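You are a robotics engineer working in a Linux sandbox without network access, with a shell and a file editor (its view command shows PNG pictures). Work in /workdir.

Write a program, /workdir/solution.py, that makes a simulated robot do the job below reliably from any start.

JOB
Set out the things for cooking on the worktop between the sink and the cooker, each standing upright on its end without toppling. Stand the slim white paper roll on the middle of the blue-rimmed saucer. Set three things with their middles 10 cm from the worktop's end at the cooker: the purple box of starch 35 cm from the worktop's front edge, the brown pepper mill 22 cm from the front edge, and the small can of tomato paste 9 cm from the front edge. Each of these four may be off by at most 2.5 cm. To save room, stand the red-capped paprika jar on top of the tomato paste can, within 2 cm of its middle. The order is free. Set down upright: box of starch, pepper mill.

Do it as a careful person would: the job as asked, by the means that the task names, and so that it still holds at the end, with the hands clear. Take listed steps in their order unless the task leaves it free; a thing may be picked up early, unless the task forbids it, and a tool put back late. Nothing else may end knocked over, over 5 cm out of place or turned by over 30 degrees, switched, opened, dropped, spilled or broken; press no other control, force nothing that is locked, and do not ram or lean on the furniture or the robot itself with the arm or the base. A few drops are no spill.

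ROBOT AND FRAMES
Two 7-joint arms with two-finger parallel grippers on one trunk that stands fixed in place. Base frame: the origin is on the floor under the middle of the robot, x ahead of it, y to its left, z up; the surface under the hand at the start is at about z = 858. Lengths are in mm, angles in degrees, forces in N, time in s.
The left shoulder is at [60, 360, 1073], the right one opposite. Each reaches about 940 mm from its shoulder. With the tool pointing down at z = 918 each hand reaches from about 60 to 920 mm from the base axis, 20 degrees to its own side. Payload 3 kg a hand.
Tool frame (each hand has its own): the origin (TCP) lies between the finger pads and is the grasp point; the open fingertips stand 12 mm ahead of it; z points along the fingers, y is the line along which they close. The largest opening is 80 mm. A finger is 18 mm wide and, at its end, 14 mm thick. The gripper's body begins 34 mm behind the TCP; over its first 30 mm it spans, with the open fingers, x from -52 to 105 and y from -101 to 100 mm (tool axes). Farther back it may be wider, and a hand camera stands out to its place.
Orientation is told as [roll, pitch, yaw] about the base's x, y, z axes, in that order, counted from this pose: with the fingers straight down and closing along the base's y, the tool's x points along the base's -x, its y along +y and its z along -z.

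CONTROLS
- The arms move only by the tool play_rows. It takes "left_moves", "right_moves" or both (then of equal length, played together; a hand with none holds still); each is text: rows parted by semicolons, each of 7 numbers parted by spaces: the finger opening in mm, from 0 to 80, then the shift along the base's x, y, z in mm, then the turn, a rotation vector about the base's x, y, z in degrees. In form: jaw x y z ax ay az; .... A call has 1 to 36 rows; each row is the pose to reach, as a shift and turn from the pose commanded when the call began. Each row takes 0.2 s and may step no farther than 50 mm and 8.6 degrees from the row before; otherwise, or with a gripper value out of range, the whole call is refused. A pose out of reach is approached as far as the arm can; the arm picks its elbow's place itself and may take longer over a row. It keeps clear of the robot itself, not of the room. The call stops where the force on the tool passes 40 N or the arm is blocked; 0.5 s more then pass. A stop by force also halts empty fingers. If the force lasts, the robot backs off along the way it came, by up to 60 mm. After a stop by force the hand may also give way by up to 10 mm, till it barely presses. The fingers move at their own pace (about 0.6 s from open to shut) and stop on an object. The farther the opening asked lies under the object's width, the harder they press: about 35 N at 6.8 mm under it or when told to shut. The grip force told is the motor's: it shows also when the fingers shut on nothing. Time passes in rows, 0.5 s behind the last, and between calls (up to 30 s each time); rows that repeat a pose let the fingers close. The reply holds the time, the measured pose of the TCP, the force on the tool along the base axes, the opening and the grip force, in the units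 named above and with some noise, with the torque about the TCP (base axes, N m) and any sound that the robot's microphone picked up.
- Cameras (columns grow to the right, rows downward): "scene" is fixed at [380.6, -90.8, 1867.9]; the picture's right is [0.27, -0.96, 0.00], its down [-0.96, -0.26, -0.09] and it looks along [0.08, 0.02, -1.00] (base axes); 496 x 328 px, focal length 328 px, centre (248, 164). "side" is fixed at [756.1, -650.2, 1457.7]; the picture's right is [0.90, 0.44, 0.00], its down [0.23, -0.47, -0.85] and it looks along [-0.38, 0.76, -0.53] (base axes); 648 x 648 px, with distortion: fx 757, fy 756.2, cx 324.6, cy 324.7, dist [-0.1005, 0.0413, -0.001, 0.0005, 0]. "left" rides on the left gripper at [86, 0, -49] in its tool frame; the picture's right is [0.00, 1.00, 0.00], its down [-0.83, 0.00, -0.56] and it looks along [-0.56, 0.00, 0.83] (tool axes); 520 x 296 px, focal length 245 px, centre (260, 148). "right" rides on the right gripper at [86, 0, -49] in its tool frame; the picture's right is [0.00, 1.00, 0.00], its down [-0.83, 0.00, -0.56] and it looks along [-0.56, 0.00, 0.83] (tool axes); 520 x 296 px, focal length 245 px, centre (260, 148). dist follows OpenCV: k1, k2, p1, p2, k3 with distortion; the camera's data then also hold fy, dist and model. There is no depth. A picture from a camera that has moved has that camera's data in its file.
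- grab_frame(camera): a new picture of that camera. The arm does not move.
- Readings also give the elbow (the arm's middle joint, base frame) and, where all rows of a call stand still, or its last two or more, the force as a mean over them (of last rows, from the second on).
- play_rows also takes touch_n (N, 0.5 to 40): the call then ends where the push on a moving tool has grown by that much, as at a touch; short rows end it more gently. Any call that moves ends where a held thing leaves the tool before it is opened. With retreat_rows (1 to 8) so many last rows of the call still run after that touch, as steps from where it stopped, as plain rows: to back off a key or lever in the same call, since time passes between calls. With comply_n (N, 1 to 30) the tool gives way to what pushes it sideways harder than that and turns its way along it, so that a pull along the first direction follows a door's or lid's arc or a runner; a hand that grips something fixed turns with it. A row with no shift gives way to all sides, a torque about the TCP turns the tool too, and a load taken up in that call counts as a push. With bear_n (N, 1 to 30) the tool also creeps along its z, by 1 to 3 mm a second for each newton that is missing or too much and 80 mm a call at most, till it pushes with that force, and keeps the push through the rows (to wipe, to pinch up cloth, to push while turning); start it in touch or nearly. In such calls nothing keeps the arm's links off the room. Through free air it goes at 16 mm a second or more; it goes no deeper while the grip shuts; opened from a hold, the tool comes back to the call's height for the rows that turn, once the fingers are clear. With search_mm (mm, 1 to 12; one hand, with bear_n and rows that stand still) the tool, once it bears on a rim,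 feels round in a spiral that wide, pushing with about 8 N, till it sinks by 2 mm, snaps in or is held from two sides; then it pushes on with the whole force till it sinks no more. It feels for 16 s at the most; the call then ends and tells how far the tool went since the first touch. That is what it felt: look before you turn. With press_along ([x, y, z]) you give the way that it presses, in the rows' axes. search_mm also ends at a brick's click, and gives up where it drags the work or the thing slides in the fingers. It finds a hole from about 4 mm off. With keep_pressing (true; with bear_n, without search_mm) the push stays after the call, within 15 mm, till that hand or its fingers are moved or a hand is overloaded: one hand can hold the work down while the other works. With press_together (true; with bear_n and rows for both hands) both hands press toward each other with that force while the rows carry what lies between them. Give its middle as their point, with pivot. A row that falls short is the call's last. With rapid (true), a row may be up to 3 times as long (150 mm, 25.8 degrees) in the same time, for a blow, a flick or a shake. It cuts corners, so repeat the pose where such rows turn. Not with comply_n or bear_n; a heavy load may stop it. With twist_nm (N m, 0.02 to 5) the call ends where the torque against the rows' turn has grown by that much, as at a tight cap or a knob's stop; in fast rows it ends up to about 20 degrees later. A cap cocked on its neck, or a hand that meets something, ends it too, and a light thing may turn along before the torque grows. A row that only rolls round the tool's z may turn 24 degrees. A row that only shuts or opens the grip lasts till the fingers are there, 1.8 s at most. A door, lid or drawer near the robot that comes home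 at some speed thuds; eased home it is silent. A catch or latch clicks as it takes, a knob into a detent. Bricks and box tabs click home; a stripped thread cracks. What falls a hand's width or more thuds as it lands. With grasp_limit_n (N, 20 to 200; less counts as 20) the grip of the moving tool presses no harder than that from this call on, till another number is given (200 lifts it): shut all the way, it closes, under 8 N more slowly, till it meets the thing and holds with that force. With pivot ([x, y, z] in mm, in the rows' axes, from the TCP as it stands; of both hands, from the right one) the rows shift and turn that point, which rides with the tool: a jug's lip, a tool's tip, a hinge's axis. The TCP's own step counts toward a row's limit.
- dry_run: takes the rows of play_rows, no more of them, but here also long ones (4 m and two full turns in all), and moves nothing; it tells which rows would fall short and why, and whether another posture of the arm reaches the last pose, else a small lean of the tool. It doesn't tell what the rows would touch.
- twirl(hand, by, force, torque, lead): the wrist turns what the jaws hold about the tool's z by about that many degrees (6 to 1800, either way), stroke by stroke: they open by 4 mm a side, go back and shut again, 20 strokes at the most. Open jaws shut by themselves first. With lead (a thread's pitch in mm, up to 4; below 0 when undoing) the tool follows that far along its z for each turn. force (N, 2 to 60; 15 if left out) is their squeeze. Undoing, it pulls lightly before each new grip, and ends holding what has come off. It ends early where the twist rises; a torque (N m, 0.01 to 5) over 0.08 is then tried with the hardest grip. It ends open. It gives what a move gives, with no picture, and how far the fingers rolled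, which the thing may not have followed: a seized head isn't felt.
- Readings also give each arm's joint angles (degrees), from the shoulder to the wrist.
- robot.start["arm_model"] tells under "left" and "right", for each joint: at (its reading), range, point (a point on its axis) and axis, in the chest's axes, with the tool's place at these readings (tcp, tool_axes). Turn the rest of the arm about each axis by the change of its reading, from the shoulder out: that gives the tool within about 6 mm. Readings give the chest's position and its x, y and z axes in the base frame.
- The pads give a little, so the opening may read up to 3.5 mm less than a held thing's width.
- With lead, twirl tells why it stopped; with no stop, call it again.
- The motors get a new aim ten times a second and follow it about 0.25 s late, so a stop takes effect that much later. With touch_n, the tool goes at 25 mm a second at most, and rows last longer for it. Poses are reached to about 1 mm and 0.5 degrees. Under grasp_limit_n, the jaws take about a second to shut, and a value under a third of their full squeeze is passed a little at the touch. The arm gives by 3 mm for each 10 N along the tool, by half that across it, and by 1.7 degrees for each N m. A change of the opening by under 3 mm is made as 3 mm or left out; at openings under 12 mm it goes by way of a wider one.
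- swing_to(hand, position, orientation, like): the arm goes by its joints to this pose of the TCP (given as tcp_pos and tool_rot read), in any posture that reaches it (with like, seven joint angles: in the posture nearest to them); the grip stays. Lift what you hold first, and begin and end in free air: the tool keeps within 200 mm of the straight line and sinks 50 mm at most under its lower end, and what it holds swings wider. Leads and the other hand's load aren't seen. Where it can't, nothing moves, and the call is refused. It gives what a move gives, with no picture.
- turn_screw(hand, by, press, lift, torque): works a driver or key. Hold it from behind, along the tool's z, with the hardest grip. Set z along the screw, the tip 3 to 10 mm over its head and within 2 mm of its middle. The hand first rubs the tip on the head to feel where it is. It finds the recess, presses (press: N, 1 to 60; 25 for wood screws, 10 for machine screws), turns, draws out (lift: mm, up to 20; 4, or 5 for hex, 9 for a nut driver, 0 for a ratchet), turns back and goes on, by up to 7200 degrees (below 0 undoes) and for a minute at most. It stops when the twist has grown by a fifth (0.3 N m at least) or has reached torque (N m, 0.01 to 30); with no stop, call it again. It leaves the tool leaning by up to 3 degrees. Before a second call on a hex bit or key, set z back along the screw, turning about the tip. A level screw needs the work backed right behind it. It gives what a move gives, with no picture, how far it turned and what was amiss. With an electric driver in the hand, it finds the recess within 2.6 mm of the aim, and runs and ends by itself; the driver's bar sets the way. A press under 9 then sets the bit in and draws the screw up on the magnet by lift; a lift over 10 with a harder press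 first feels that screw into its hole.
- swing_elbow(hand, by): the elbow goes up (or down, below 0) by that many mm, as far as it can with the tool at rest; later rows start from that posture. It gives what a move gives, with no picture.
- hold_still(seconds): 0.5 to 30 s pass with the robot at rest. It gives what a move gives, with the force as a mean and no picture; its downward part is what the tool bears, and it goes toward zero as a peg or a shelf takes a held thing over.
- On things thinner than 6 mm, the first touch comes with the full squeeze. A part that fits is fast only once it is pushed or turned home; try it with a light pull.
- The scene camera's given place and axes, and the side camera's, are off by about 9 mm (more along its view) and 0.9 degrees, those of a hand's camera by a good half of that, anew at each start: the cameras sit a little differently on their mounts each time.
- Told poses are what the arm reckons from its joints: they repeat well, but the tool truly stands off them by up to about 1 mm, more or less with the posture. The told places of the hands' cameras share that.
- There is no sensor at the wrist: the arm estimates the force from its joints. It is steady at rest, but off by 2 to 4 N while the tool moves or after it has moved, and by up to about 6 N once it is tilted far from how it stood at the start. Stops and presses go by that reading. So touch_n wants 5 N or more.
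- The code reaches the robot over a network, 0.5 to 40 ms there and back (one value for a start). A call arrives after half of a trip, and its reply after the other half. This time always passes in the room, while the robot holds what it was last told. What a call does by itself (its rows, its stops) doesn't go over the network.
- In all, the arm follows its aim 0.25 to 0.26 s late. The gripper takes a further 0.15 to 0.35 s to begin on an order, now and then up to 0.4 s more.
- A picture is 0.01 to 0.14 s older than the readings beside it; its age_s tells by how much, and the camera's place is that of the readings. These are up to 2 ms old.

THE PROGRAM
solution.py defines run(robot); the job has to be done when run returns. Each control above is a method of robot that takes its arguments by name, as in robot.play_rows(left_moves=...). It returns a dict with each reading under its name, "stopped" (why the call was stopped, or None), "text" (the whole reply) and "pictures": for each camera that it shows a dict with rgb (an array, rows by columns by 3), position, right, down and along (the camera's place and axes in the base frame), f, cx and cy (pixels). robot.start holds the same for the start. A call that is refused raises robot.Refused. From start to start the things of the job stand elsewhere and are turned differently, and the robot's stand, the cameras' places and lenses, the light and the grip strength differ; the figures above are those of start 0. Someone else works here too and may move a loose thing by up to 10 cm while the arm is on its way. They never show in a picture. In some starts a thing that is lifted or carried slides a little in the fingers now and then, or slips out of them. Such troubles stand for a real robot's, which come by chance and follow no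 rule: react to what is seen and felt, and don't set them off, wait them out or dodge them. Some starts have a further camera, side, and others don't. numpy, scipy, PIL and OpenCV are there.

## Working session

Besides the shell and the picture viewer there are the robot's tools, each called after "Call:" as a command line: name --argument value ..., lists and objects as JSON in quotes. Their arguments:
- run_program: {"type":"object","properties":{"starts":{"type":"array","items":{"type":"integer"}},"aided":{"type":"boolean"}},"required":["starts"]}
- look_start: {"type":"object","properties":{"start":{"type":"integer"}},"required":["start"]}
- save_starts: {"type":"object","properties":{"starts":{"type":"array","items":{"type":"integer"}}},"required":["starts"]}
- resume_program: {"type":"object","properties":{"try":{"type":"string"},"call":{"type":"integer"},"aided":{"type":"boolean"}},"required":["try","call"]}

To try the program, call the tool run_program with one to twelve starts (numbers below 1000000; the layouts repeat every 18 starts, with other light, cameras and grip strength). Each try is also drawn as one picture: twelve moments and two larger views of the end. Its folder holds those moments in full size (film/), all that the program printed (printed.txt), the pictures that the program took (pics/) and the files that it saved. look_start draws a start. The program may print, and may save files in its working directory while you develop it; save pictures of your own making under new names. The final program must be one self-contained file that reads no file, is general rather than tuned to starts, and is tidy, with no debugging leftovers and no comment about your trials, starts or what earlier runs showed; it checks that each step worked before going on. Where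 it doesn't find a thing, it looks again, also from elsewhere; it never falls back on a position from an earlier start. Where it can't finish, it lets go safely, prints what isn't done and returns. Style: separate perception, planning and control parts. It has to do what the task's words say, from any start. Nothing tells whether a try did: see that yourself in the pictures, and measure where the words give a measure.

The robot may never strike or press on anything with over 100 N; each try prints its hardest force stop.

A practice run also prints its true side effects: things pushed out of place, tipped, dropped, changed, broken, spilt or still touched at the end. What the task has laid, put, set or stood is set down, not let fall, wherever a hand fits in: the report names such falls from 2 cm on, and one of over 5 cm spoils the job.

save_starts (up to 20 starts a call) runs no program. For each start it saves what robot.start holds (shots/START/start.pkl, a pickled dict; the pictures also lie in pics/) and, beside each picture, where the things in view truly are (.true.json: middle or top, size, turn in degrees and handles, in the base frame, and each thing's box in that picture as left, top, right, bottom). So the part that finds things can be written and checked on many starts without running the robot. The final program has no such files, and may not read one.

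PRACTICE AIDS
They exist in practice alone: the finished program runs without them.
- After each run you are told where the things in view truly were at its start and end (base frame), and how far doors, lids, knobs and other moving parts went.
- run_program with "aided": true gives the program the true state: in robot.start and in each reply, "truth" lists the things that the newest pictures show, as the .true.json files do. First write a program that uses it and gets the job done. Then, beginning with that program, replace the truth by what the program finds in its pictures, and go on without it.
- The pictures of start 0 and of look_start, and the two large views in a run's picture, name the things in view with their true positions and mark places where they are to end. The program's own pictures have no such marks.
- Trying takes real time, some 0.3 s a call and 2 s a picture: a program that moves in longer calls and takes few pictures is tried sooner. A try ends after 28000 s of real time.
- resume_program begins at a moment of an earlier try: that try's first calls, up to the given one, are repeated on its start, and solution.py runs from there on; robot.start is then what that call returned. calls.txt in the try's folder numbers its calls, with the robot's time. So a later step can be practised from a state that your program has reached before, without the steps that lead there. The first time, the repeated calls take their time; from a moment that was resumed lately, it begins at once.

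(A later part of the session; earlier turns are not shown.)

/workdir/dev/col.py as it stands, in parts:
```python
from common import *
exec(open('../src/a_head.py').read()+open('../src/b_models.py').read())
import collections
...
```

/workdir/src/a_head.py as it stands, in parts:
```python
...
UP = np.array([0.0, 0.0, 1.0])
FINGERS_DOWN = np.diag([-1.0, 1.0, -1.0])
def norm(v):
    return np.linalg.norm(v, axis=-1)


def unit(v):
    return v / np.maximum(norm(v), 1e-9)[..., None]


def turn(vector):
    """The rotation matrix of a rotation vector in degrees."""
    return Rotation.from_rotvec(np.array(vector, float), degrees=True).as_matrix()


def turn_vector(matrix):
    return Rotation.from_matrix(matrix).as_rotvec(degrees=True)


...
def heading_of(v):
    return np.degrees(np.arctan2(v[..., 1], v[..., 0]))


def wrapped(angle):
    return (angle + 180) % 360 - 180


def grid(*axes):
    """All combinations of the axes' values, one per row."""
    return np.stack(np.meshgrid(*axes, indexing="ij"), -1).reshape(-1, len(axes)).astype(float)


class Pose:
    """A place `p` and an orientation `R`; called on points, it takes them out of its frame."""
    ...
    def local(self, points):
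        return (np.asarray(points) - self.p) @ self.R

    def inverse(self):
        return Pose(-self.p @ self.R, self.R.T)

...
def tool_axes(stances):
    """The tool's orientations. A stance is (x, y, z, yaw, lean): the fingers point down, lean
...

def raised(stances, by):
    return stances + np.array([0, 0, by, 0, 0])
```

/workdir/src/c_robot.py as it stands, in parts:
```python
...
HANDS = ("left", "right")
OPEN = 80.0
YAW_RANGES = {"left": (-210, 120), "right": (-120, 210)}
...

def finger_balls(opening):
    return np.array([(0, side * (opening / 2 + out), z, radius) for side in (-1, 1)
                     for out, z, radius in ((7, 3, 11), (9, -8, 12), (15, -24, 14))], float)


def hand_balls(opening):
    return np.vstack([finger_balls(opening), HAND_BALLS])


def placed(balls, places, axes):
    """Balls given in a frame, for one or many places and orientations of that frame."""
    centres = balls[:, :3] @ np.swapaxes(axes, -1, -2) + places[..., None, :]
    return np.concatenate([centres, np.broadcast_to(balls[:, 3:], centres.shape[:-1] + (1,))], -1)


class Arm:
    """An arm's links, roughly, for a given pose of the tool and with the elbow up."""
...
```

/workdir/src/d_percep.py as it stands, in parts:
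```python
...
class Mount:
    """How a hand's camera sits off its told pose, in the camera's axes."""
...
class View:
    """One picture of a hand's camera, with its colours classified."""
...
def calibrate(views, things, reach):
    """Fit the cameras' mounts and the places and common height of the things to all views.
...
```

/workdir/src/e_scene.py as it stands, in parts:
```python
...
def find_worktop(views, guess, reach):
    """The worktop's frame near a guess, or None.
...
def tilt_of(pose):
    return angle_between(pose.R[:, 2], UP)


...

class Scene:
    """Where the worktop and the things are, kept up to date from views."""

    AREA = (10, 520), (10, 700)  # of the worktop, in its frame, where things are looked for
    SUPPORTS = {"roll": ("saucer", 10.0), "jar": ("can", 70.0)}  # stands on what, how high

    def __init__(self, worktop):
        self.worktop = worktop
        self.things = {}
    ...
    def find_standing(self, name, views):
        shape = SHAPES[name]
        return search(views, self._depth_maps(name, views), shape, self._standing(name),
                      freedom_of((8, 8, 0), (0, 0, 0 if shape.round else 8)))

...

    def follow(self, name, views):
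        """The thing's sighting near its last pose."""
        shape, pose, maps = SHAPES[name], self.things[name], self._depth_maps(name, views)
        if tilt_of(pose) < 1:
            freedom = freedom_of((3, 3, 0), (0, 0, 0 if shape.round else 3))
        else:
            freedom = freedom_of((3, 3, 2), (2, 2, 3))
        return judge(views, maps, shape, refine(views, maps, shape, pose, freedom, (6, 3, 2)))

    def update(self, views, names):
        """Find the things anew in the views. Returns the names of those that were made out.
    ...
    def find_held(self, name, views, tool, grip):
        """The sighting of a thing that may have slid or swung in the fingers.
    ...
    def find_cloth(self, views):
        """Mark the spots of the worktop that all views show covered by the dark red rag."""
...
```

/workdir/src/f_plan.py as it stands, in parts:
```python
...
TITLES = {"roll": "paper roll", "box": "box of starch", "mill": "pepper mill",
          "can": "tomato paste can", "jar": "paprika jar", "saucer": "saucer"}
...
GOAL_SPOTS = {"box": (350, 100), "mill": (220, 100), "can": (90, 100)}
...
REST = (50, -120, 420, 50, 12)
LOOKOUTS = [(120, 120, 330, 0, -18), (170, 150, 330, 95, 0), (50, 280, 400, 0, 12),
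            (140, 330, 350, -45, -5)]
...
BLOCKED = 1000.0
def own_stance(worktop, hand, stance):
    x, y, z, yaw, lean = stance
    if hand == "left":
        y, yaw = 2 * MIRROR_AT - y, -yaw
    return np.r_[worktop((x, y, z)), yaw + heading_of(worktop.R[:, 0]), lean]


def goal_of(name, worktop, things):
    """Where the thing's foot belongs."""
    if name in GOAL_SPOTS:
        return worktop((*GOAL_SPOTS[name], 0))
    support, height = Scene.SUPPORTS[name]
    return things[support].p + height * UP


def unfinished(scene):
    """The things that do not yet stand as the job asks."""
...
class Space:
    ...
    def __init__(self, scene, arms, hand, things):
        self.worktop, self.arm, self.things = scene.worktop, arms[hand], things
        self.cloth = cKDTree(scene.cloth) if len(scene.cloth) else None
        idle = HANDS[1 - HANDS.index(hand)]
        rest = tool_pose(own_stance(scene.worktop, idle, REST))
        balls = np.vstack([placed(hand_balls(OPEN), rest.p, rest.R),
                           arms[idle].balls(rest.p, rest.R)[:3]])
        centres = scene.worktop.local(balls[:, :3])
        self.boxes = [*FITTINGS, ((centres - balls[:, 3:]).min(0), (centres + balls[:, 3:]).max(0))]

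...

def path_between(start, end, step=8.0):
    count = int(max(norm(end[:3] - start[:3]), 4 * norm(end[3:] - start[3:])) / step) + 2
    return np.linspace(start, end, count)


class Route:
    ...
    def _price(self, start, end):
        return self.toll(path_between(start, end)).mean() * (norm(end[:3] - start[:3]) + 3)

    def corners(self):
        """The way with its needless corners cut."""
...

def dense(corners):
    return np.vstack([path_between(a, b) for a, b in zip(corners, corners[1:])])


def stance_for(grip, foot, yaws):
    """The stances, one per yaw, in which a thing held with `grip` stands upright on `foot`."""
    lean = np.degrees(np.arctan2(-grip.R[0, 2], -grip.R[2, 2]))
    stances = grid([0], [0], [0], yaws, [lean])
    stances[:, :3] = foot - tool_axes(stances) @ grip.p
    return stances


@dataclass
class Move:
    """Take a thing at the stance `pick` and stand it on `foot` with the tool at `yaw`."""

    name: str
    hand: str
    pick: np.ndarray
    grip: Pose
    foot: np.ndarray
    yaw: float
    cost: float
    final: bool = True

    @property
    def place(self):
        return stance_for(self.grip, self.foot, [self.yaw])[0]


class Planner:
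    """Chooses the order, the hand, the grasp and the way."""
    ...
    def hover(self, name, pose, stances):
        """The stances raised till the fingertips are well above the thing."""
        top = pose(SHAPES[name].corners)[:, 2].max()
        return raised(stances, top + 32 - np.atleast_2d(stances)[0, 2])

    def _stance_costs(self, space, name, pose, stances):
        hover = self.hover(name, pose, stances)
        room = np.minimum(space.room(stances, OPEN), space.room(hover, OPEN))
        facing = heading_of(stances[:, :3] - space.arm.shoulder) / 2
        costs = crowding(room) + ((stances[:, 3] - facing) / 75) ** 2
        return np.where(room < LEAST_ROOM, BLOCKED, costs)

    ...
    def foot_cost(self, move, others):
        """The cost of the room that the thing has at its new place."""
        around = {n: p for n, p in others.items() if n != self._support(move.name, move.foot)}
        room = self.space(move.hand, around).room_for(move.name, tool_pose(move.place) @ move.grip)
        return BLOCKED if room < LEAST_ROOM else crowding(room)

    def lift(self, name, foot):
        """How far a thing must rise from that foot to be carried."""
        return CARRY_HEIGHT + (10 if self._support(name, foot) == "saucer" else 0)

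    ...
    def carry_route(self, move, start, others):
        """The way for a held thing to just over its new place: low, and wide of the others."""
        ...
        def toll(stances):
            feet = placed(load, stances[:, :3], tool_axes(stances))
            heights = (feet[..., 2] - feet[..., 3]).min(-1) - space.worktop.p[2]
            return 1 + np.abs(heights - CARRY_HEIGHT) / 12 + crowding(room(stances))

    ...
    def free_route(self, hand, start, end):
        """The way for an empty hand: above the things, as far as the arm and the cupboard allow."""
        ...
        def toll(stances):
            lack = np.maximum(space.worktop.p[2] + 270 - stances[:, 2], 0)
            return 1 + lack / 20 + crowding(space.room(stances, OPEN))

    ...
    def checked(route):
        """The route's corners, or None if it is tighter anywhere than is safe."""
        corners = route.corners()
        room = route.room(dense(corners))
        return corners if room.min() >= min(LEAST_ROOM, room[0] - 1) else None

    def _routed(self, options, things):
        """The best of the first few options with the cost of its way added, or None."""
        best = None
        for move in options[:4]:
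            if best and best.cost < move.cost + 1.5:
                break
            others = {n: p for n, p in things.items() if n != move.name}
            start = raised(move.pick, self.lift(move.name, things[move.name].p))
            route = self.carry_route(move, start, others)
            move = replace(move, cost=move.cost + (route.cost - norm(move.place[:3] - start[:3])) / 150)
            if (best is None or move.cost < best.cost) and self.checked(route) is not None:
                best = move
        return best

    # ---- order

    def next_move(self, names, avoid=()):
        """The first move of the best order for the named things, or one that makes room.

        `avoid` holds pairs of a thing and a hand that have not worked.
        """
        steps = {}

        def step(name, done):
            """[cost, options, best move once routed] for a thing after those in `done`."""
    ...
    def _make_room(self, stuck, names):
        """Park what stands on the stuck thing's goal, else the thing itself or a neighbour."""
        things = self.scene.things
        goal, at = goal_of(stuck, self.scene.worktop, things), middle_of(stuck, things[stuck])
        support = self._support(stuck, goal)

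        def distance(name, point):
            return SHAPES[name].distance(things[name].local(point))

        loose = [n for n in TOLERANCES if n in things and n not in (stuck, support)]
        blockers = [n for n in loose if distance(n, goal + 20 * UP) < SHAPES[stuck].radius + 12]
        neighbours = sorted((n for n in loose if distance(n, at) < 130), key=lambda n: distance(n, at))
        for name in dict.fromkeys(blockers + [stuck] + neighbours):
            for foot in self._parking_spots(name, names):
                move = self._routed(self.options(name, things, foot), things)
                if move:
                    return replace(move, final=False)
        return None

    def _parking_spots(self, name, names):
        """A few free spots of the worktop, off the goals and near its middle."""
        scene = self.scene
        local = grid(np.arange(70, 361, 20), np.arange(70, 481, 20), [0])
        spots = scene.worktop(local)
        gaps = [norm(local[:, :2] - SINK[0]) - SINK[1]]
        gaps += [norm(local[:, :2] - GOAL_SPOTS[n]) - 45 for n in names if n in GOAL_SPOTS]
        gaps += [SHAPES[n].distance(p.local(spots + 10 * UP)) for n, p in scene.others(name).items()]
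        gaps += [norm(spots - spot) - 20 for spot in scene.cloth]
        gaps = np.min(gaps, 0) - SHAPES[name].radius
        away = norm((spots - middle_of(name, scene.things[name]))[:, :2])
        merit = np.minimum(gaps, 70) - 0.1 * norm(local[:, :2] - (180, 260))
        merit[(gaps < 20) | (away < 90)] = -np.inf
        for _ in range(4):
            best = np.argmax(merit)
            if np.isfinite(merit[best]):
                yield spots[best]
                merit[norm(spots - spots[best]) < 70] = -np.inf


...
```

View /workdir/start0/pics/000_side.png

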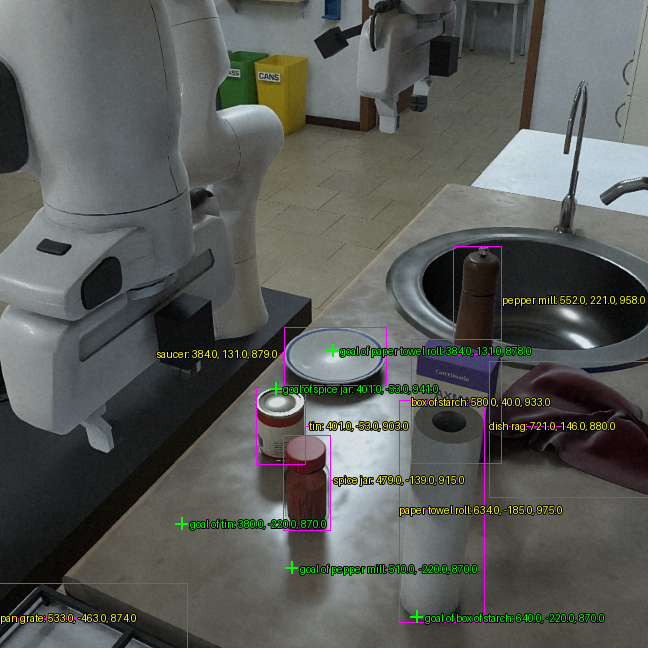

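View /workdir/start0/pics/000_scene.png

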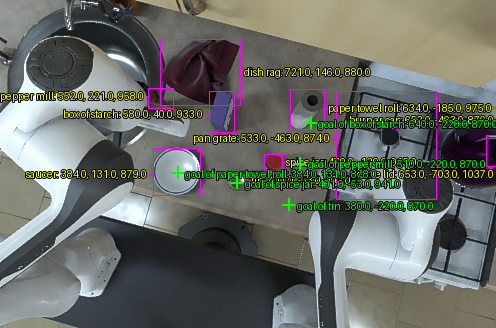

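```bash
cd /workdir; df -h . | tail -1
cat > src/g_control.py <<'EOF'

# ======================================================================================
# Control
# ======================================================================================

class Setback(Exception):
    """A step did not go as planned."""


# The longest shift and turn of a row.
FREE_PACE, CARRY_PACE, FEELING_PACE = (42, 7.5), (20, 5.0), (2, 1.0)
GRIP_FORCE, TOUCH_FORCE = 25, 6


def eased(start, end, pace):
    """The rows' stances from start to end, speeding up and slowing down gently."""
    length = max(norm(end[:3] - start[:3]) / pace[0], norm(end[3:] - start[3:]) / pace[1])
    for count in itertools.count(1):
        steps = np.minimum(np.minimum(np.arange(count), np.arange(count)[::-1]) + 1, 3) / 3
        if steps.sum() >= length:
            return start + np.cumsum(steps)[:, None] / steps.sum() * (end - start)


class Body:
    """The robot's arms, grippers and hand cameras."""

    MOST_ROWS = 34

    def __init__(self, robot):
        self.robot, self.state = robot, robot.start
        chest = Pose(self.state["chest position"], np.array(self.state["chest axes"]).T)
        self.arms = {hand: Arm(self.state["arm_model"][hand], chest) for hand in HANDS}
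        self.mounts = {hand: Mount() for hand in HANDS}
        self.jaws = dict.fromkeys(HANDS, OPEN)

    # ---- readings

    def tool(self, hand):
        angles = Rotation.from_euler("xyz", self.state[f"{hand}_tool_rot"], degrees=True)
        return Pose(self.state[f"{hand}_tcp_pos"], angles.as_matrix() @ FINGERS_DOWN)

    def stance(self, hand):
        tool, middle = self.tool(hand), np.mean(YAW_RANGES[hand])
        ahead = np.cross(tool.R[:, 1], UP)
        lean = np.degrees(np.arctan2(tool.R[:, 2] @ ahead, -tool.R[2, 2]))
        return np.r_[tool.p, middle + wrapped(heading_of(ahead) - middle), lean]

    def opening(self, hand):
        return self.state[f"{hand}_opening"]

    def view(self, hand, worktop):
        other = other_hand(hand)
        own, far = self.tool(hand), self.tool(other)
        balls = np.vstack([placed(finger_balls(self.opening(hand)), own.p, own.R),
                           placed(hand_balls(self.opening(other)), far.p, far.R),
                           self.arms[other].balls(far.p, far.R,
                                                  np.array(self.state[f"{other}_elbow"]))])
        return View(self.robot.grab_frame(camera=hand)["pictures"][hand], self.mounts[hand], balls,
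                    worktop(grid(range(30, 480, 10), range(20, 520, 10), [0])))

    # ---- motion

    def _rows(self, hand, stances):
        tool, rows, last = self.tool(hand), [], np.zeros(3)
        for stance in stances:
            vector = turn_vector(tool_axes(stance) @ tool.R.T)
            last = min(vector, vector - 360 * unit(vector), key=lambda v: norm(v - last))
            numbers = self.jaws[hand], *(stance[:3] - tool.p), *last
            rows.append(" ".join(f"{number:.2f}" for number in numbers))
        return {f"{hand}_moves": "; ".join(rows)}

    def _play(self, hand, stances, **options):
        """Returns why the robot stopped early, or None."""
        try:
            self.state = self.robot.play_rows(**self._rows(hand, stances), **options)
        except self.robot.Refused as refusal:
            raise Setback(f"a move was refused: {refusal}") from None
        return self.state["stopped"]

    def can_reach(self, hand, corners):
        """Whether the arm can take the tool along these corners from where it is."""
        stances = legs([self.stance(hand), *corners], 400)
        if len(stances) > self.MOST_ROWS:
            stances = stances[np.linspace(0, len(stances) - 1, self.MOST_ROWS).astype(int)]
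        try:
            return "short" not in self.robot.dry_run(**self._rows(hand, stances))["text"]
        except self.robot.Refused:
            return True

    def move(self, hand, end, pace=FREE_PACE):
        """Go straight to the stance and come to rest there."""
        for leg in legs([self.stance(hand), end], 18 * pace[0]):
            stopped = self._play(hand, [*eased(self.stance(hand), leg, pace), leg])
            if stopped:
                raise Setback(f"the {hand} hand was stopped: {stopped}")
        if distance_between(self.stance(hand), end) > 12:
            raise Setback(f"the {hand} hand fell short")

    def feel(self, hand, end, pace=FEELING_PACE):
        """Go slowly toward the stance. Returns whether a touch ended the move."""
        for leg in legs([self.stance(hand), end], 30 * pace[0]):
            if self._play(hand, [*eased(self.stance(hand), leg, pace), leg], touch_n=TOUCH_FORCE):
                return True
        return False

    def _work_jaws(self, hand, opening, **options):
        self.jaws[hand] = opening
        self._play(hand, [self.stance(hand)] * 4, **options)

    def shut(self, hand):
        self._work_jaws(hand, 0.0, grasp_limit_n=GRIP_FORCE)

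    def release(self, hand):
        for _ in range(3):
            self._work_jaws(hand, OPEN)
            if self.opening(hand) > OPEN - 3:
                return

    def grips(self, hand, width):
        return self.jaws[hand] < OPEN and width - 9 < self.opening(hand) < width + 9
EOF
cat > src/h_job.py <<'EOF'

# ======================================================================================
# The job
# ======================================================================================

class Job:
    """Looks, plans and moves one thing at a time, until all stand where they belong."""

    MOST_MOVES = 18
    LEG = 160  # of the way between two looks
    # The worktop's corner for a robot that stands squarely before it, and how far off it may be.
    STATION, STATION_REACH = Pose((340, -270, 860)), 180
    # Stances in the base frame, drawn back from the worktop, from which to look for it.
    OUTLOOKS = [{"left": (330, 330, 1270, 0, -15), "right": (330, -270, 1270, 0, -15)},
                {"left": (300, 250, 1250, -20, -5), "right": (300, -350, 1250, 20, -5)},
                {"left": (380, 200, 1280, 0, -25), "right": (380, -200, 1280, 0, -25)}]

    def __init__(self, robot):
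        self.body = Body(robot)
        self.scene = Scene(self.STATION)
        self.planner = Planner(self.scene, self.body.arms)
        self.failures = []

    def run(self):
        """Returns what is not done."""
        try:
            self.survey()
            for _ in range(self.MOST_MOVES):
                names = self.planner.movable(unfinished(self.scene))
                move = self.planner.next_move(names, self.failures) if names else None
                if move is None:
                    break
                self.attempt(move)
                self.take_stock()
        except Setback as setback:
            print(f"Giving up: {setback}.")
        return unfinished(self.scene)

    def attempt(self, move):
        try:
            self.approach(move)
            self.grasp(move)
            self.deliver(move)
        except Setback as setback:
            print(f"Setback with the {TITLES[move.name]}: {setback}.")
        self.withdraw(move)

    # ---- looking

    def look(self, hands=HANDS):
        return [self.body.view(hand, self.scene.worktop) for hand in hands]

    def tour(self):
        """Views from all lookouts of both hands."""
        views = []
        for hand in HANDS:
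            for lookout in LOOKOUTS:
                self.body.move(hand, own_stance(self.scene.worktop, hand, lookout))
                views += self.look([hand])
            self.body.move(hand, own_stance(self.scene.worktop, hand, REST))
        return views

    def locate_worktop(self):
        for hand in HANDS:
            back = np.array(self.OUTLOOKS[0][hand], float)
            self.body.move(hand, np.r_[back[:2], self.body.stance(hand)[2:]])
        views = []
        for outlook in self.OUTLOOKS:
            for hand in HANDS:
                self.body.move(hand, np.array(outlook[hand], float))
            views += self.look()
            worktop = find_worktop(views, self.STATION, self.STATION_REACH)
            if worktop:
                return worktop, views
        raise Setback("the worktop's corner was not found")

    def survey(self):
        """Find the worktop and the things, and calibrate the hands' cameras on them."""
        scene = self.scene
        scene.worktop, far_views = self.locate_worktop()
        for hand in HANDS:
            self.body.move(hand, own_stance(scene.worktop, hand, REST))
        tour = self.tour()
        views = tour + self.look()
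        scene.find_roughly(views)
        for reach in (12, 5, 3):
            scene.things = calibrate(far_views + views, scene.things, reach)
        if not scene.things:
            raise Setback("none of the things was found")
        scene.worktop.p[2] = np.median([pose.p[2] for pose in scene.things.values()])
        scene.worktop = find_worktop(tour[::len(LOOKOUTS)], scene.worktop, 25) or scene.worktop
        scene.update(views, SHAPES)
        scene.find_cloth(views)
        self.take_stock()

    def take_stock(self):
        """Look at all things from rest, and from all round if any is not made out."""
        unseen = set(SHAPES) - self.scene.update(self.look(), SHAPES)
        for _ in range(2):
            if unseen:
                unseen -= self.scene.update(self.tour() + self.look(), SHAPES)

    def watch(self, names, views):
        """Bring the things up to date. Returns whether any of them has moved."""
        before = dict(self.scene.things)
        self.scene.update(views, names)
        lost = [name for name in before if name not in self.scene.things]
        self.scene.things.update({name: before[name] for name in lost})
        return bool(lost) or any(displacement(name, pose, self.scene.things[name]) > 8
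                                 for name, pose in before.items())

    # ---- one move

    def free_way(self, hand, end):
        return self.planner.checked(self.planner.free_route(hand, self.body.stance(hand), end))

    def approach(self, move):
        """Bring the open fingers round the thing, checking on the way that all stays put."""
        body, planner, things = self.body, self.planner, self.scene.things
        seen_at = things[move.name]
        way = self.free_way(move.hand, planner.hover(move.name, seen_at, move.pick))
        if way is None or not body.can_reach(move.hand, [*way, move.pick, *move.way, move.place]):
            self.failures.append((move.name, move.hand))
            raise Setback(f"it is out of the {move.hand} hand's reach")
        for leg in legs(way, self.LEG):
            body.move(move.hand, leg)
            if self.watch(SHAPES, self.look()):
                raise Setback("something has been moved")
        pick = following(move.pick, move.name, seen_at, things[move.name])
        body.move(move.hand, planner.hover(move.name, things[move.name], pick))
        if body.feel(move.hand, pick, (5, 1)):
            raise Setback("the fingers met something on the way down")
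        if self.watch([move.name], self.look()):
            raise Setback("it is not between the fingers")

    def grasp(self, move):
        body, shape = self.body, SHAPES[move.name]
        body.shut(move.hand)
        if not body.grips(move.hand, shape.grip_width):
            raise Setback("the fingers did not close on it")
        rise = self.planner.lift(move.name, self.scene.things[move.name].p)
        body.move(move.hand, raised(body.stance(move.hand), rise), CARRY_PACE)

    def watch_load(self, move):
        """Bring the grip and the goal up to date. Returns whether the way needs new planning."""
        body, scene = self.body, self.scene
        if not body.grips(move.hand, SHAPES[move.name].grip_width):
            raise Setback("it has slipped out of the fingers")
        views, tool, before = self.look(), body.tool(move.hand), move.place
        held = scene.find_held(move.name, views, tool, move.grip)
        if held.sure:
            move.grip = tool.inverse() @ held.pose
        scene.things[move.name] = tool @ move.grip
        moved = self.watch(scene.others(move.name), views)
        if move.final:
            move.foot = goal_of(move.name, scene.worktop, scene.things)
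        return moved or distance_between(before, move.place) > 10

    def deliver(self, move):
        """Carry the held thing to its place and stand it there."""
        body = self.body
        self.watch_load(move)
        for _ in range(8):
            if not self.planner.find_landing(move, body.stance(move.hand)):
                break
            for leg in legs(move.way, self.LEG):
                body.move(move.hand, leg, CARRY_PACE)
                if self.watch_load(move):
                    break
            else:
                if self.set_down(move):
                    return
        raise Setback("no way to stand it down was found")

    def set_down(self, move):
        """Lower the thing till it bears. Returns whether it then stands at its place."""
        body = self.body
        above = raised(move.place, self.planner.lift(move.name, move.foot))
        body.move(move.hand, above, CARRY_PACE)
        body.feel(move.hand, raised(move.place, -7))
        self.watch_load(move)
        pose = self.scene.things[move.name]
        if tilt_of(pose) < 5 and norm(pose.p - move.foot) < 9:
            return True
        body.move(move.hand, above, CARRY_PACE)
        self.watch_load(move)
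        return False

    def withdraw(self, move):
        """Let go of the thing, only once it rests on something, and take the hand to rest."""
        body, scene, hand = self.body, self.scene, move.hand
        if body.jaws[hand] < OPEN:
            body.release(hand)
            if move.name in scene.things:
                pose = scene.things[move.name]
                scene.things[move.name] = settled(pose, move.foot[2])
        stance = body.stance(hand)
        if move.name in scene.things:
            above = self.planner.hover(move.name, scene.things[move.name], stance)
            if above[2] > stance[2]:
                body.move(hand, above, CARRY_PACE)
                self.watch(SHAPES, self.look())
        rest = own_stance(scene.worktop, hand, REST)
        for leg in self.planner.free_route(hand, body.stance(hand), rest).corners()[1:]:
            body.move(hand, leg)


def run(robot):
    left_over = Job(robot).run()
    if left_over:
        print("Not done: " + ", ".join(f"the {TITLES[name]}" for name in left_over) + ".")
    else:
        print("All five things stand at their places.")
EOF
python - <<'EOF'
import re
def sub(f,a,b,c=1):
    s=open(f).read(); assert a in s,(f,a); open(f,'w').write(s.replace(a,b,c))
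sub('src/a_head.py','''def raised(stances, by):
    return stances + np.array([0, 0, by, 0, 0])
''','''def raised(stances, by):
    return stances + np.array([0, 0, by, 0, 0])


def distance_between(start, end):
    """Between two stances; a degree of turn counts as 3 mm."""
    return max(norm(end[:3] - start[:3]), 3 * norm(end[3:] - start[3:]))


def legs(corners, longest):
    """The stances after the first that split the way into straight legs of limited length."""
    return np.vstack([np.linspace(a, b, int(distance_between(a, b) / longest) + 2)[1:]
                      for a, b in zip(corners, corners[1:])])
''')
sub('src/c_robot.py','''def finger_balls(opening):''','''def other_hand(hand):
    return HANDS[1 - HANDS.index(hand)]


def finger_balls(opening):''')
sub('src/f_plan.py','idle = HANDS[1 - HANDS.index(hand)]','idle = other_hand(hand)')
sub('src/e_scene.py','''class Scene:''','''def displacement(name, before, after):
    """How far any part of the thing has gone; a turn that leaves it alike does not count."""
    shape = SHAPES[name]
    ends = [0 * UP, shape.height * UP]
    turned = 0 if shape.round else norm(np.cross(before.R[:, 0], after.R[:, 0])) * shape.radius
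    return max(norm(before(ends) - after(ends)).max(), turned)


def settled(pose, height):
    """The pose of a nearly upright thing once it stands at that height."""
    return Pose(np.r_[pose.p[:2], height], turn(heading_of(pose.R[:, 0]) * UP))


class Scene:''')
sub('src/e_scene.py','''    def follow(self, name, views):''','''    def find_roughly(self, views):
        """Note the things that stand on the worktop, from cameras not yet calibrated."""
        for name in SHAPES:
            sighting = self.find_standing(name, views)
            if sighting.quality > 0.3 and sighting.pose.p[2] < self.worktop.p[2] + 5:
                self.things[name] = sighting.pose

    def follow(self, name, views):''')
sub('src/f_plan.py','''    cost: float
    final: bool = True
''','''    cost: float
    way: np.ndarray = None
    final: bool = True
''')
sub('src/f_plan.py','''            if (best is None or move.cost < best.cost) and self.checked(route) is not None:
                best = move
        return best
''','''            if best is None or move.cost < best.cost:
                move.way = self.checked(route)
                best = best if move.way is None else move
        return best

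    def find_landing(self, move, start):
        """Fit the move to the thing as it is held at `start`; park it if its place is taken.

        Returns whether there is a way.
        """
        others = self.scene.others(move.name)
        space = self.space(move.hand, others)
        yaws = np.arange(YAW_RANGES[move.hand][0], YAW_RANGES[move.hand][1] + 1, 15.0)
        spare_spots = self._parking_spots(move.name, GOAL_SPOTS, 0)
        for k, foot in enumerate(itertools.chain([move.foot], spare_spots)):
            places = stance_for(move.grip, foot, yaws)
            costs = (self._stance_costs(space, move.name, Pose(foot), places)
                     + ((yaws - start[3]) / 90) ** 2 - 2 * (yaws == move.yaw))
            for j in np.argsort(costs)[:4]:
                trial = replace(move, foot=foot, yaw=yaws[j])
                if costs[j] + self.foot_cost(trial, others) < BLOCKED - 2:
                    way = self.checked(self.carry_route(trial, start, others))
                    if way is not None:
                        move.foot, move.yaw, move.way = foot, yaws[j], way
                        move.final &= k == 0
                        return True
        return False
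''')
sub('src/f_plan.py','''    def next_move(self, names, avoid=()):''','''    def movable(self, names):
        """Those of the things that have been found, and whose supports have too."""
        return [name for name in names
                if {name, Scene.SUPPORTS.get(name, (name,))[0]} <= set(self.scene.things)]

    def next_move(self, names, avoid=()):''')
sub('src/f_plan.py','for foot in self._parking_spots(name, names):','for foot in self._parking_spots(name, names, 90):')
sub('src/f_plan.py','''    def _parking_spots(self, name, names):
        """A few free spots of the worktop, off the goals and near its middle."""''','''    def _parking_spots(self, name, names, least_way):
        """A few free spots of the worktop, off the named things' goals and near its middle."""''')
sub('src/f_plan.py','(away < 90)','(away < least_way)')
sub('src/f_plan.py','''def path_between(start, end, step=8.0):
    count = int(max(norm(end[:3] - start[:3]), 4 * norm(end[3:] - start[3:])) / step) + 2
    return np.linspace(start, end, count)
''','''def dense(corners):
    return np.vstack([corners[0], legs(corners, 7)])
''')
sub('src/f_plan.py','self.toll(path_between(start, end))','self.toll(dense([start, end]))')
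sub('src/f_plan.py','''def dense(corners):
    return np.vstack([path_between(a, b) for a, b in zip(corners, corners[1:])])


''','')
EOF
cat > dev/harness.py <<'EOF'


# ---- development harness
import pickle, time, traceback
class _Log:
    def __init__(s, robot):
        s.r, s.start, s.Refused = robot, robot.start, robot.Refused
        s.log = [("start", {}, robot.start)]
    def __getattr__(s, name):
        def call(**kw):
            try:
                r = getattr(s.r, name)(**kw)
            except s.Refused as e:
                s.log.append((name, kw, str(e))); raise
            keep = dict(r)
            keep["pictures"] = {c: {**p, "rgb": cv2.imencode(".png", p["rgb"])[1]} for c, p in r["pictures"].items()}
            s.log.append((name, kw, keep))
            return r
        return call
_run = run
def run(robot):
    log = _Log(robot)
    try:
        _run(log)
    except Exception:
        traceback.print_exc()
        print(traceback.format_exc()[-700:])
    pickle.dump(log.log, open("log.pkl", "wb"))
    print("calls", len(log.log), "cpu", round(time.process_time()))
EOF
cat > dev/build.sh <<'EOF'
#!/bin/bash
cd /workdir
python - "$1" <<'PY'
import glob,sys
parts=[open(f).read().strip('\n') for f in sorted(glob.glob('src/[a-z]_*.py'))]
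s='\n\n\n'.join(parts)+'\n'
if sys.argv[1]=='dev': s+=open('dev/harness.py').read()
open('solution.py','w').write(s)
compile(s,'solution.py','exec'); print(s.count('\n'),'lines')
PY
EOF
chmod +x dev/build.sh; dev/build.sh dev; cd dev; OMP_NUM_THREADS=1 python t5.py 0
```

```text
/dev/vda        252G  1.6G   80G   2% /
1689 lines
0 can l y-15>0 l0 c0 h25 r29 | roll r y15>30 l0 c3 h47 r23 | box r y0>0 l0 c1 h25 r15 | jar r y15>15 l0 c5 h95 r23 | mill l y-15>-30 l0 c0 h25 r23 19s
```

```bash
cd /workdir; python - <<'EOF'
def sub(f,a,b,c=1):
    s=open(f).read(); assert a in s,(f,a); open(f,'w').write(s.replace(a,b,c))
sub('src/f_plan.py','''@dataclass
class Move:''','''def following(stance, name, before, after):
    """The grasping stance, shifted and turned with a thing that is found a little off."""
    upright = tilt_of(before) < 25
    axis = 0 if upright else 2
    swing = wrapped(2 * (heading_of(after.R[:, axis]) - heading_of(before.R[:, axis]))) / 2
    return np.r_[after(before.local(stance[:3])),
                 stance[3] + (0 if upright and SHAPES[name].round else swing), stance[4]]


@dataclass
class Move:''')
EOF
dev/build.sh dev
```

```text
1698 lines
```

Call:
run_program --starts '[0]' --aided true

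```text
start 0: the program ran to its end; ended at 358 s after 267 calls; force stops 0; side effects: none; picture: runs/004_start0/film.png
truly, at the start (base frame, mm): paper towel roll middle [634.0, -185.0, 975.0], turned -72.0 degrees; saucer middle [384.0, 131.0, 879.0], turned -1.0 degrees; box of starch middle [580.0, 40.0, 933.0], turned 180.0 degrees; sink worktop top [500.0, -70.0, 868.0], turned -180.0 degrees; pepper mill middle [552.0, 221.0, 958.0], turned -90.0 degrees; tin middle [401.0, -53.0, 903.0], turned -180.0 degrees; spice jar middle [479.0, -139.0, 915.0], turned -130.0 degrees; burner cap middle [413.0, -463.0, 876.0], turned -90.0 degrees; pan grate middle [533.0, -463.0, 874.0], turned -90.0 degrees; burner cap middle [653.0, -463.0, 876.0], turned -90.0 degrees; turner middle [849.0, 50.0, 1204.0], turned 0.0 degrees; colander middle [824.0, 312.0, 1177.0], turned 176.0 degrees; ladle middle [854.0, -55.0, 1210.0], turned 180.0 degrees; dish rag middle [721.0, 146.0, 880.0], its own corners [[739.0, 149.0, 870.0], [813.0, 52.0, 869.0], [617.0, 61.0, 901.0], [653.0, 238.0, 870.0]], 51% lying open; kettle lid middle [653.0, -703.0, 1037.0], turned 80.0 degrees
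truly, at the end (base frame, mm): paper towel roll middle [389.0, 129.0, 983.0], turned -56.0 degrees; saucer middle [384.0, 131.0, 879.0], turned -1.0 degrees; box of starch middle [637.0, -220.0, 933.0], turned 180.0 degrees; sink worktop top [500.0, -70.0, 868.0], turned -180.0 degrees; pepper mill middle [510.0, -219.0, 958.0], turned -88.0 degrees; tin middle [378.0, -219.0, 903.0], turned -164.0 degrees; spice jar middle [375.0, -220.0, 985.0], turned -135.0 degrees; burner cap middle [413.0, -463.0, 876.0], turned -90.0 degrees
truly, parts that move: gas cooker ignition button slides from 0 (shut) to 3 (open) mm: -0 at the start, -0 to -0 on the way, -0 at the end; cutlery chest top drawer slides from 0 (shut) to 366 (open) mm: 0 at the start, 0 to 0 on the way, 0 at the end; cold tap turns from 0 (shut) to 120 (open) degrees: 0 at the start, 0 to 0 on the way, 0 at the end; gas cooker hob cover turns from 0 (shut) to 92 (open) degrees: 91 at the start, 91 to 91 on the way, 91 at the end; gas cooker timer turns from 0 (shut) to 240 (open) degrees: 0 at the start, 0 to 0 on the way, 0 at the end; gas cooker oven knob turns from 0 (shut) to 270 (open) degrees: 0 at the start, 0 to 0 on the way, 0 at the end; gas cooker front left knob turns from 0 (shut) to 160 (open) degrees: 0 at the start, 0 to 0 on the way, 0 at the end; mixer tap spout turns from -60 (shut) to 60 (open) degrees: 0 at the start, 0 to 0 on the way, 0 at the end
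Setback with the tomato paste can: it is not between the fingers.
All five things stand at their places.
calls 268 cpu 124
```

View /workdir/runs/004_start0/film.png

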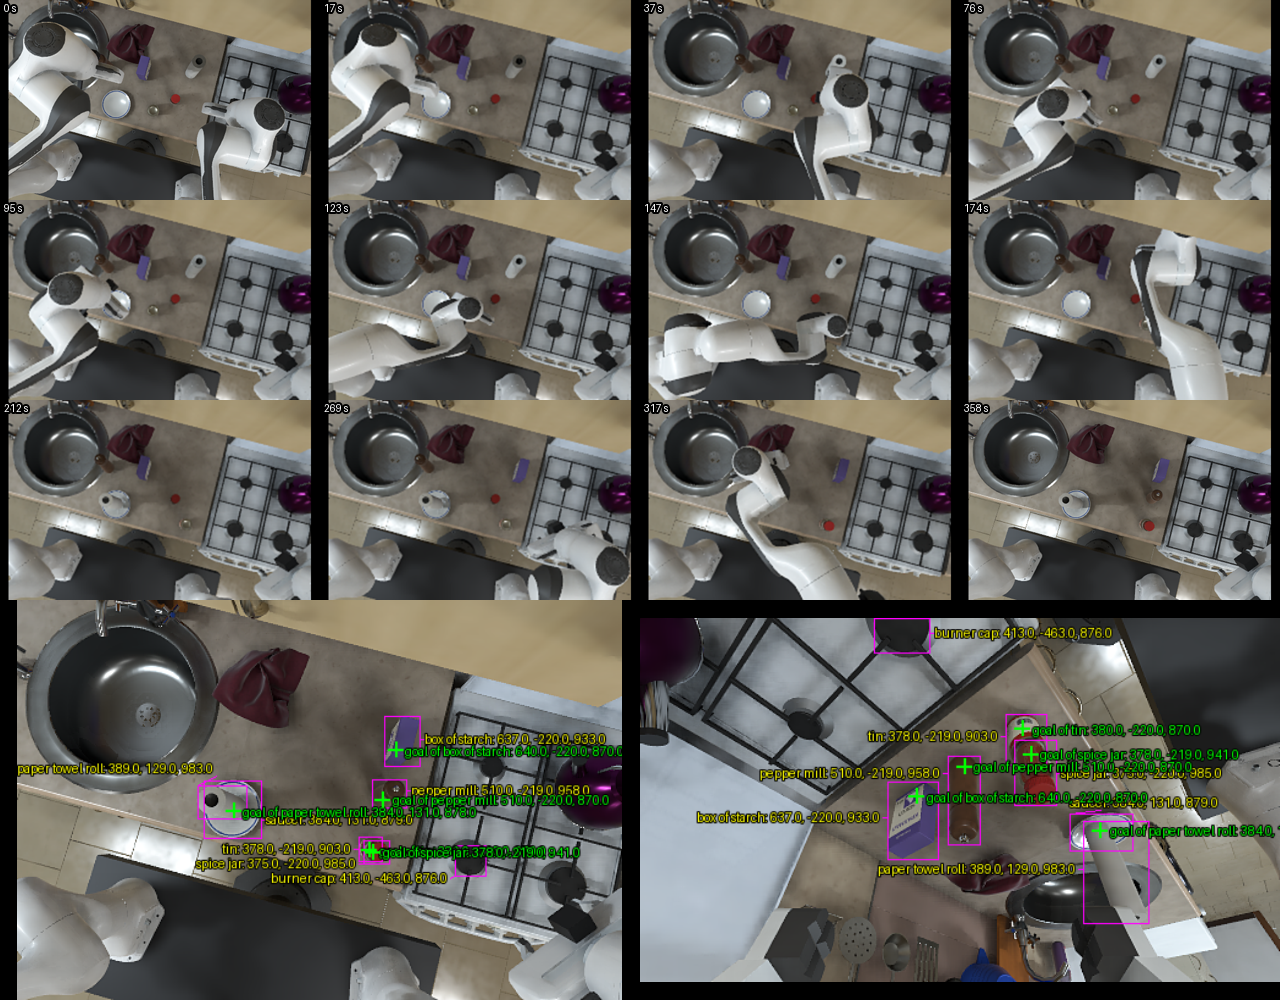

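```bash
cd /workdir; ls runs/004_start0; du -sh runs/004_start0; cut -c1-200 runs/004_start0/calls.txt | sed -n 1,110p
```

```text
calls.txt
film
film.png
log.pkl
pics
printed.txt
solution.py
79M	runs/004_start0
1 2.4 s play_rows
2 4.3 s play_rows
3 6.0 s play_rows
4 7.9 s play_rows
5 7.9 s grab_frame
6 8.0 s grab_frame
7 11.2 s play_rows
8 13.9 s play_rows
9 16.6 s play_rows
10 16.6 s grab_frame
11 20.4 s play_rows
12 20.4 s grab_frame
13 24.3 s play_rows
14 24.3 s grab_frame
15 26.9 s play_rows
16 26.9 s grab_frame
17 30.7 s play_rows
18 33.5 s play_rows
19 33.5 s grab_frame
20 37.3 s play_rows
21 37.3 s grab_frame
22 41.1 s play_rows
23 41.1 s grab_frame
24 43.7 s play_rows
25 43.7 s grab_frame
26 47.5 s play_rows
27 47.5 s grab_frame
28 47.6 s grab_frame
29 59.2 s grab_frame
30 59.3 s grab_frame
31 68.7 s dry_run
32 70.4 s play_rows
33 70.4 s grab_frame
34 70.5 s grab_frame
35 73.4 s play_rows
36 73.4 s grab_frame
37 73.5 s grab_frame
38 76.4 s play_rows
39 76.4 s grab_frame
40 76.4 s grab_frame
41 79.3 s play_rows
42 79.3 s grab_frame
43 79.4 s grab_frame
44 83.1 s play_rows
45 83.1 s grab_frame
46 83.2 s grab_frame
47 85.3 s play_rows
48 88.8 s play_rows
49 88.8 s grab_frame
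50 88.9 s grab_frame
51 91.7 s play_rows
52 91.7 s grab_frame
53 91.7 s grab_frame
54 95.3 s play_rows
55 98.1 s play_rows
56 98.1 s grab_frame
57 98.2 s grab_frame
58 107.8 s dry_run
59 109.8 s play_rows
60 109.8 s grab_frame
61 109.8 s grab_frame
62 112.9 s play_rows
63 112.9 s grab_frame
64 113.0 s grab_frame
65 116.1 s play_rows
66 116.1 s grab_frame
67 116.2 s grab_frame
68 119.3 s play_rows
69 119.3 s grab_frame
70 119.3 s grab_frame
71 123.1 s play_rows
72 123.1 s grab_frame
73 123.2 s grab_frame
74 125.2 s play_rows
75 128.7 s play_rows
76 128.7 s grab_frame
77 128.8 s grab_frame
78 131.3 s play_rows
79 132.6 s play_rows
80 132.6 s grab_frame
81 132.7 s grab_frame
82 136.4 s play_rows
83 136.4 s grab_frame
84 136.5 s grab_frame
85 139.2 s play_rows
86 139.2 s grab_frame
87 139.2 s grab_frame
88 141.2 s play_rows
89 144.7 s play_rows
90 144.7 s grab_frame
91 144.8 s grab_frame
92 147.1 s play_rows
93 148.8 s play_rows
94 148.8 s grab_frame
95 148.9 s grab_frame
96 153.3 s play_rows
97 156.8 s play_rows
98 156.8 s grab_frame
99 156.9 s grab_frame
100 163.8 s dry_run
101 165.5 s play_rows
102 165.5 s grab_frame
103 165.6 s grab_frame
104 168.4 s play_rows
105 168.4 s grab_frame
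106 168.5 s grab_frame
107 171.4 s play_rows
108 171.4 s grab_frame
109 171.5 s grab_frame
110 174.3 s play_rows
```

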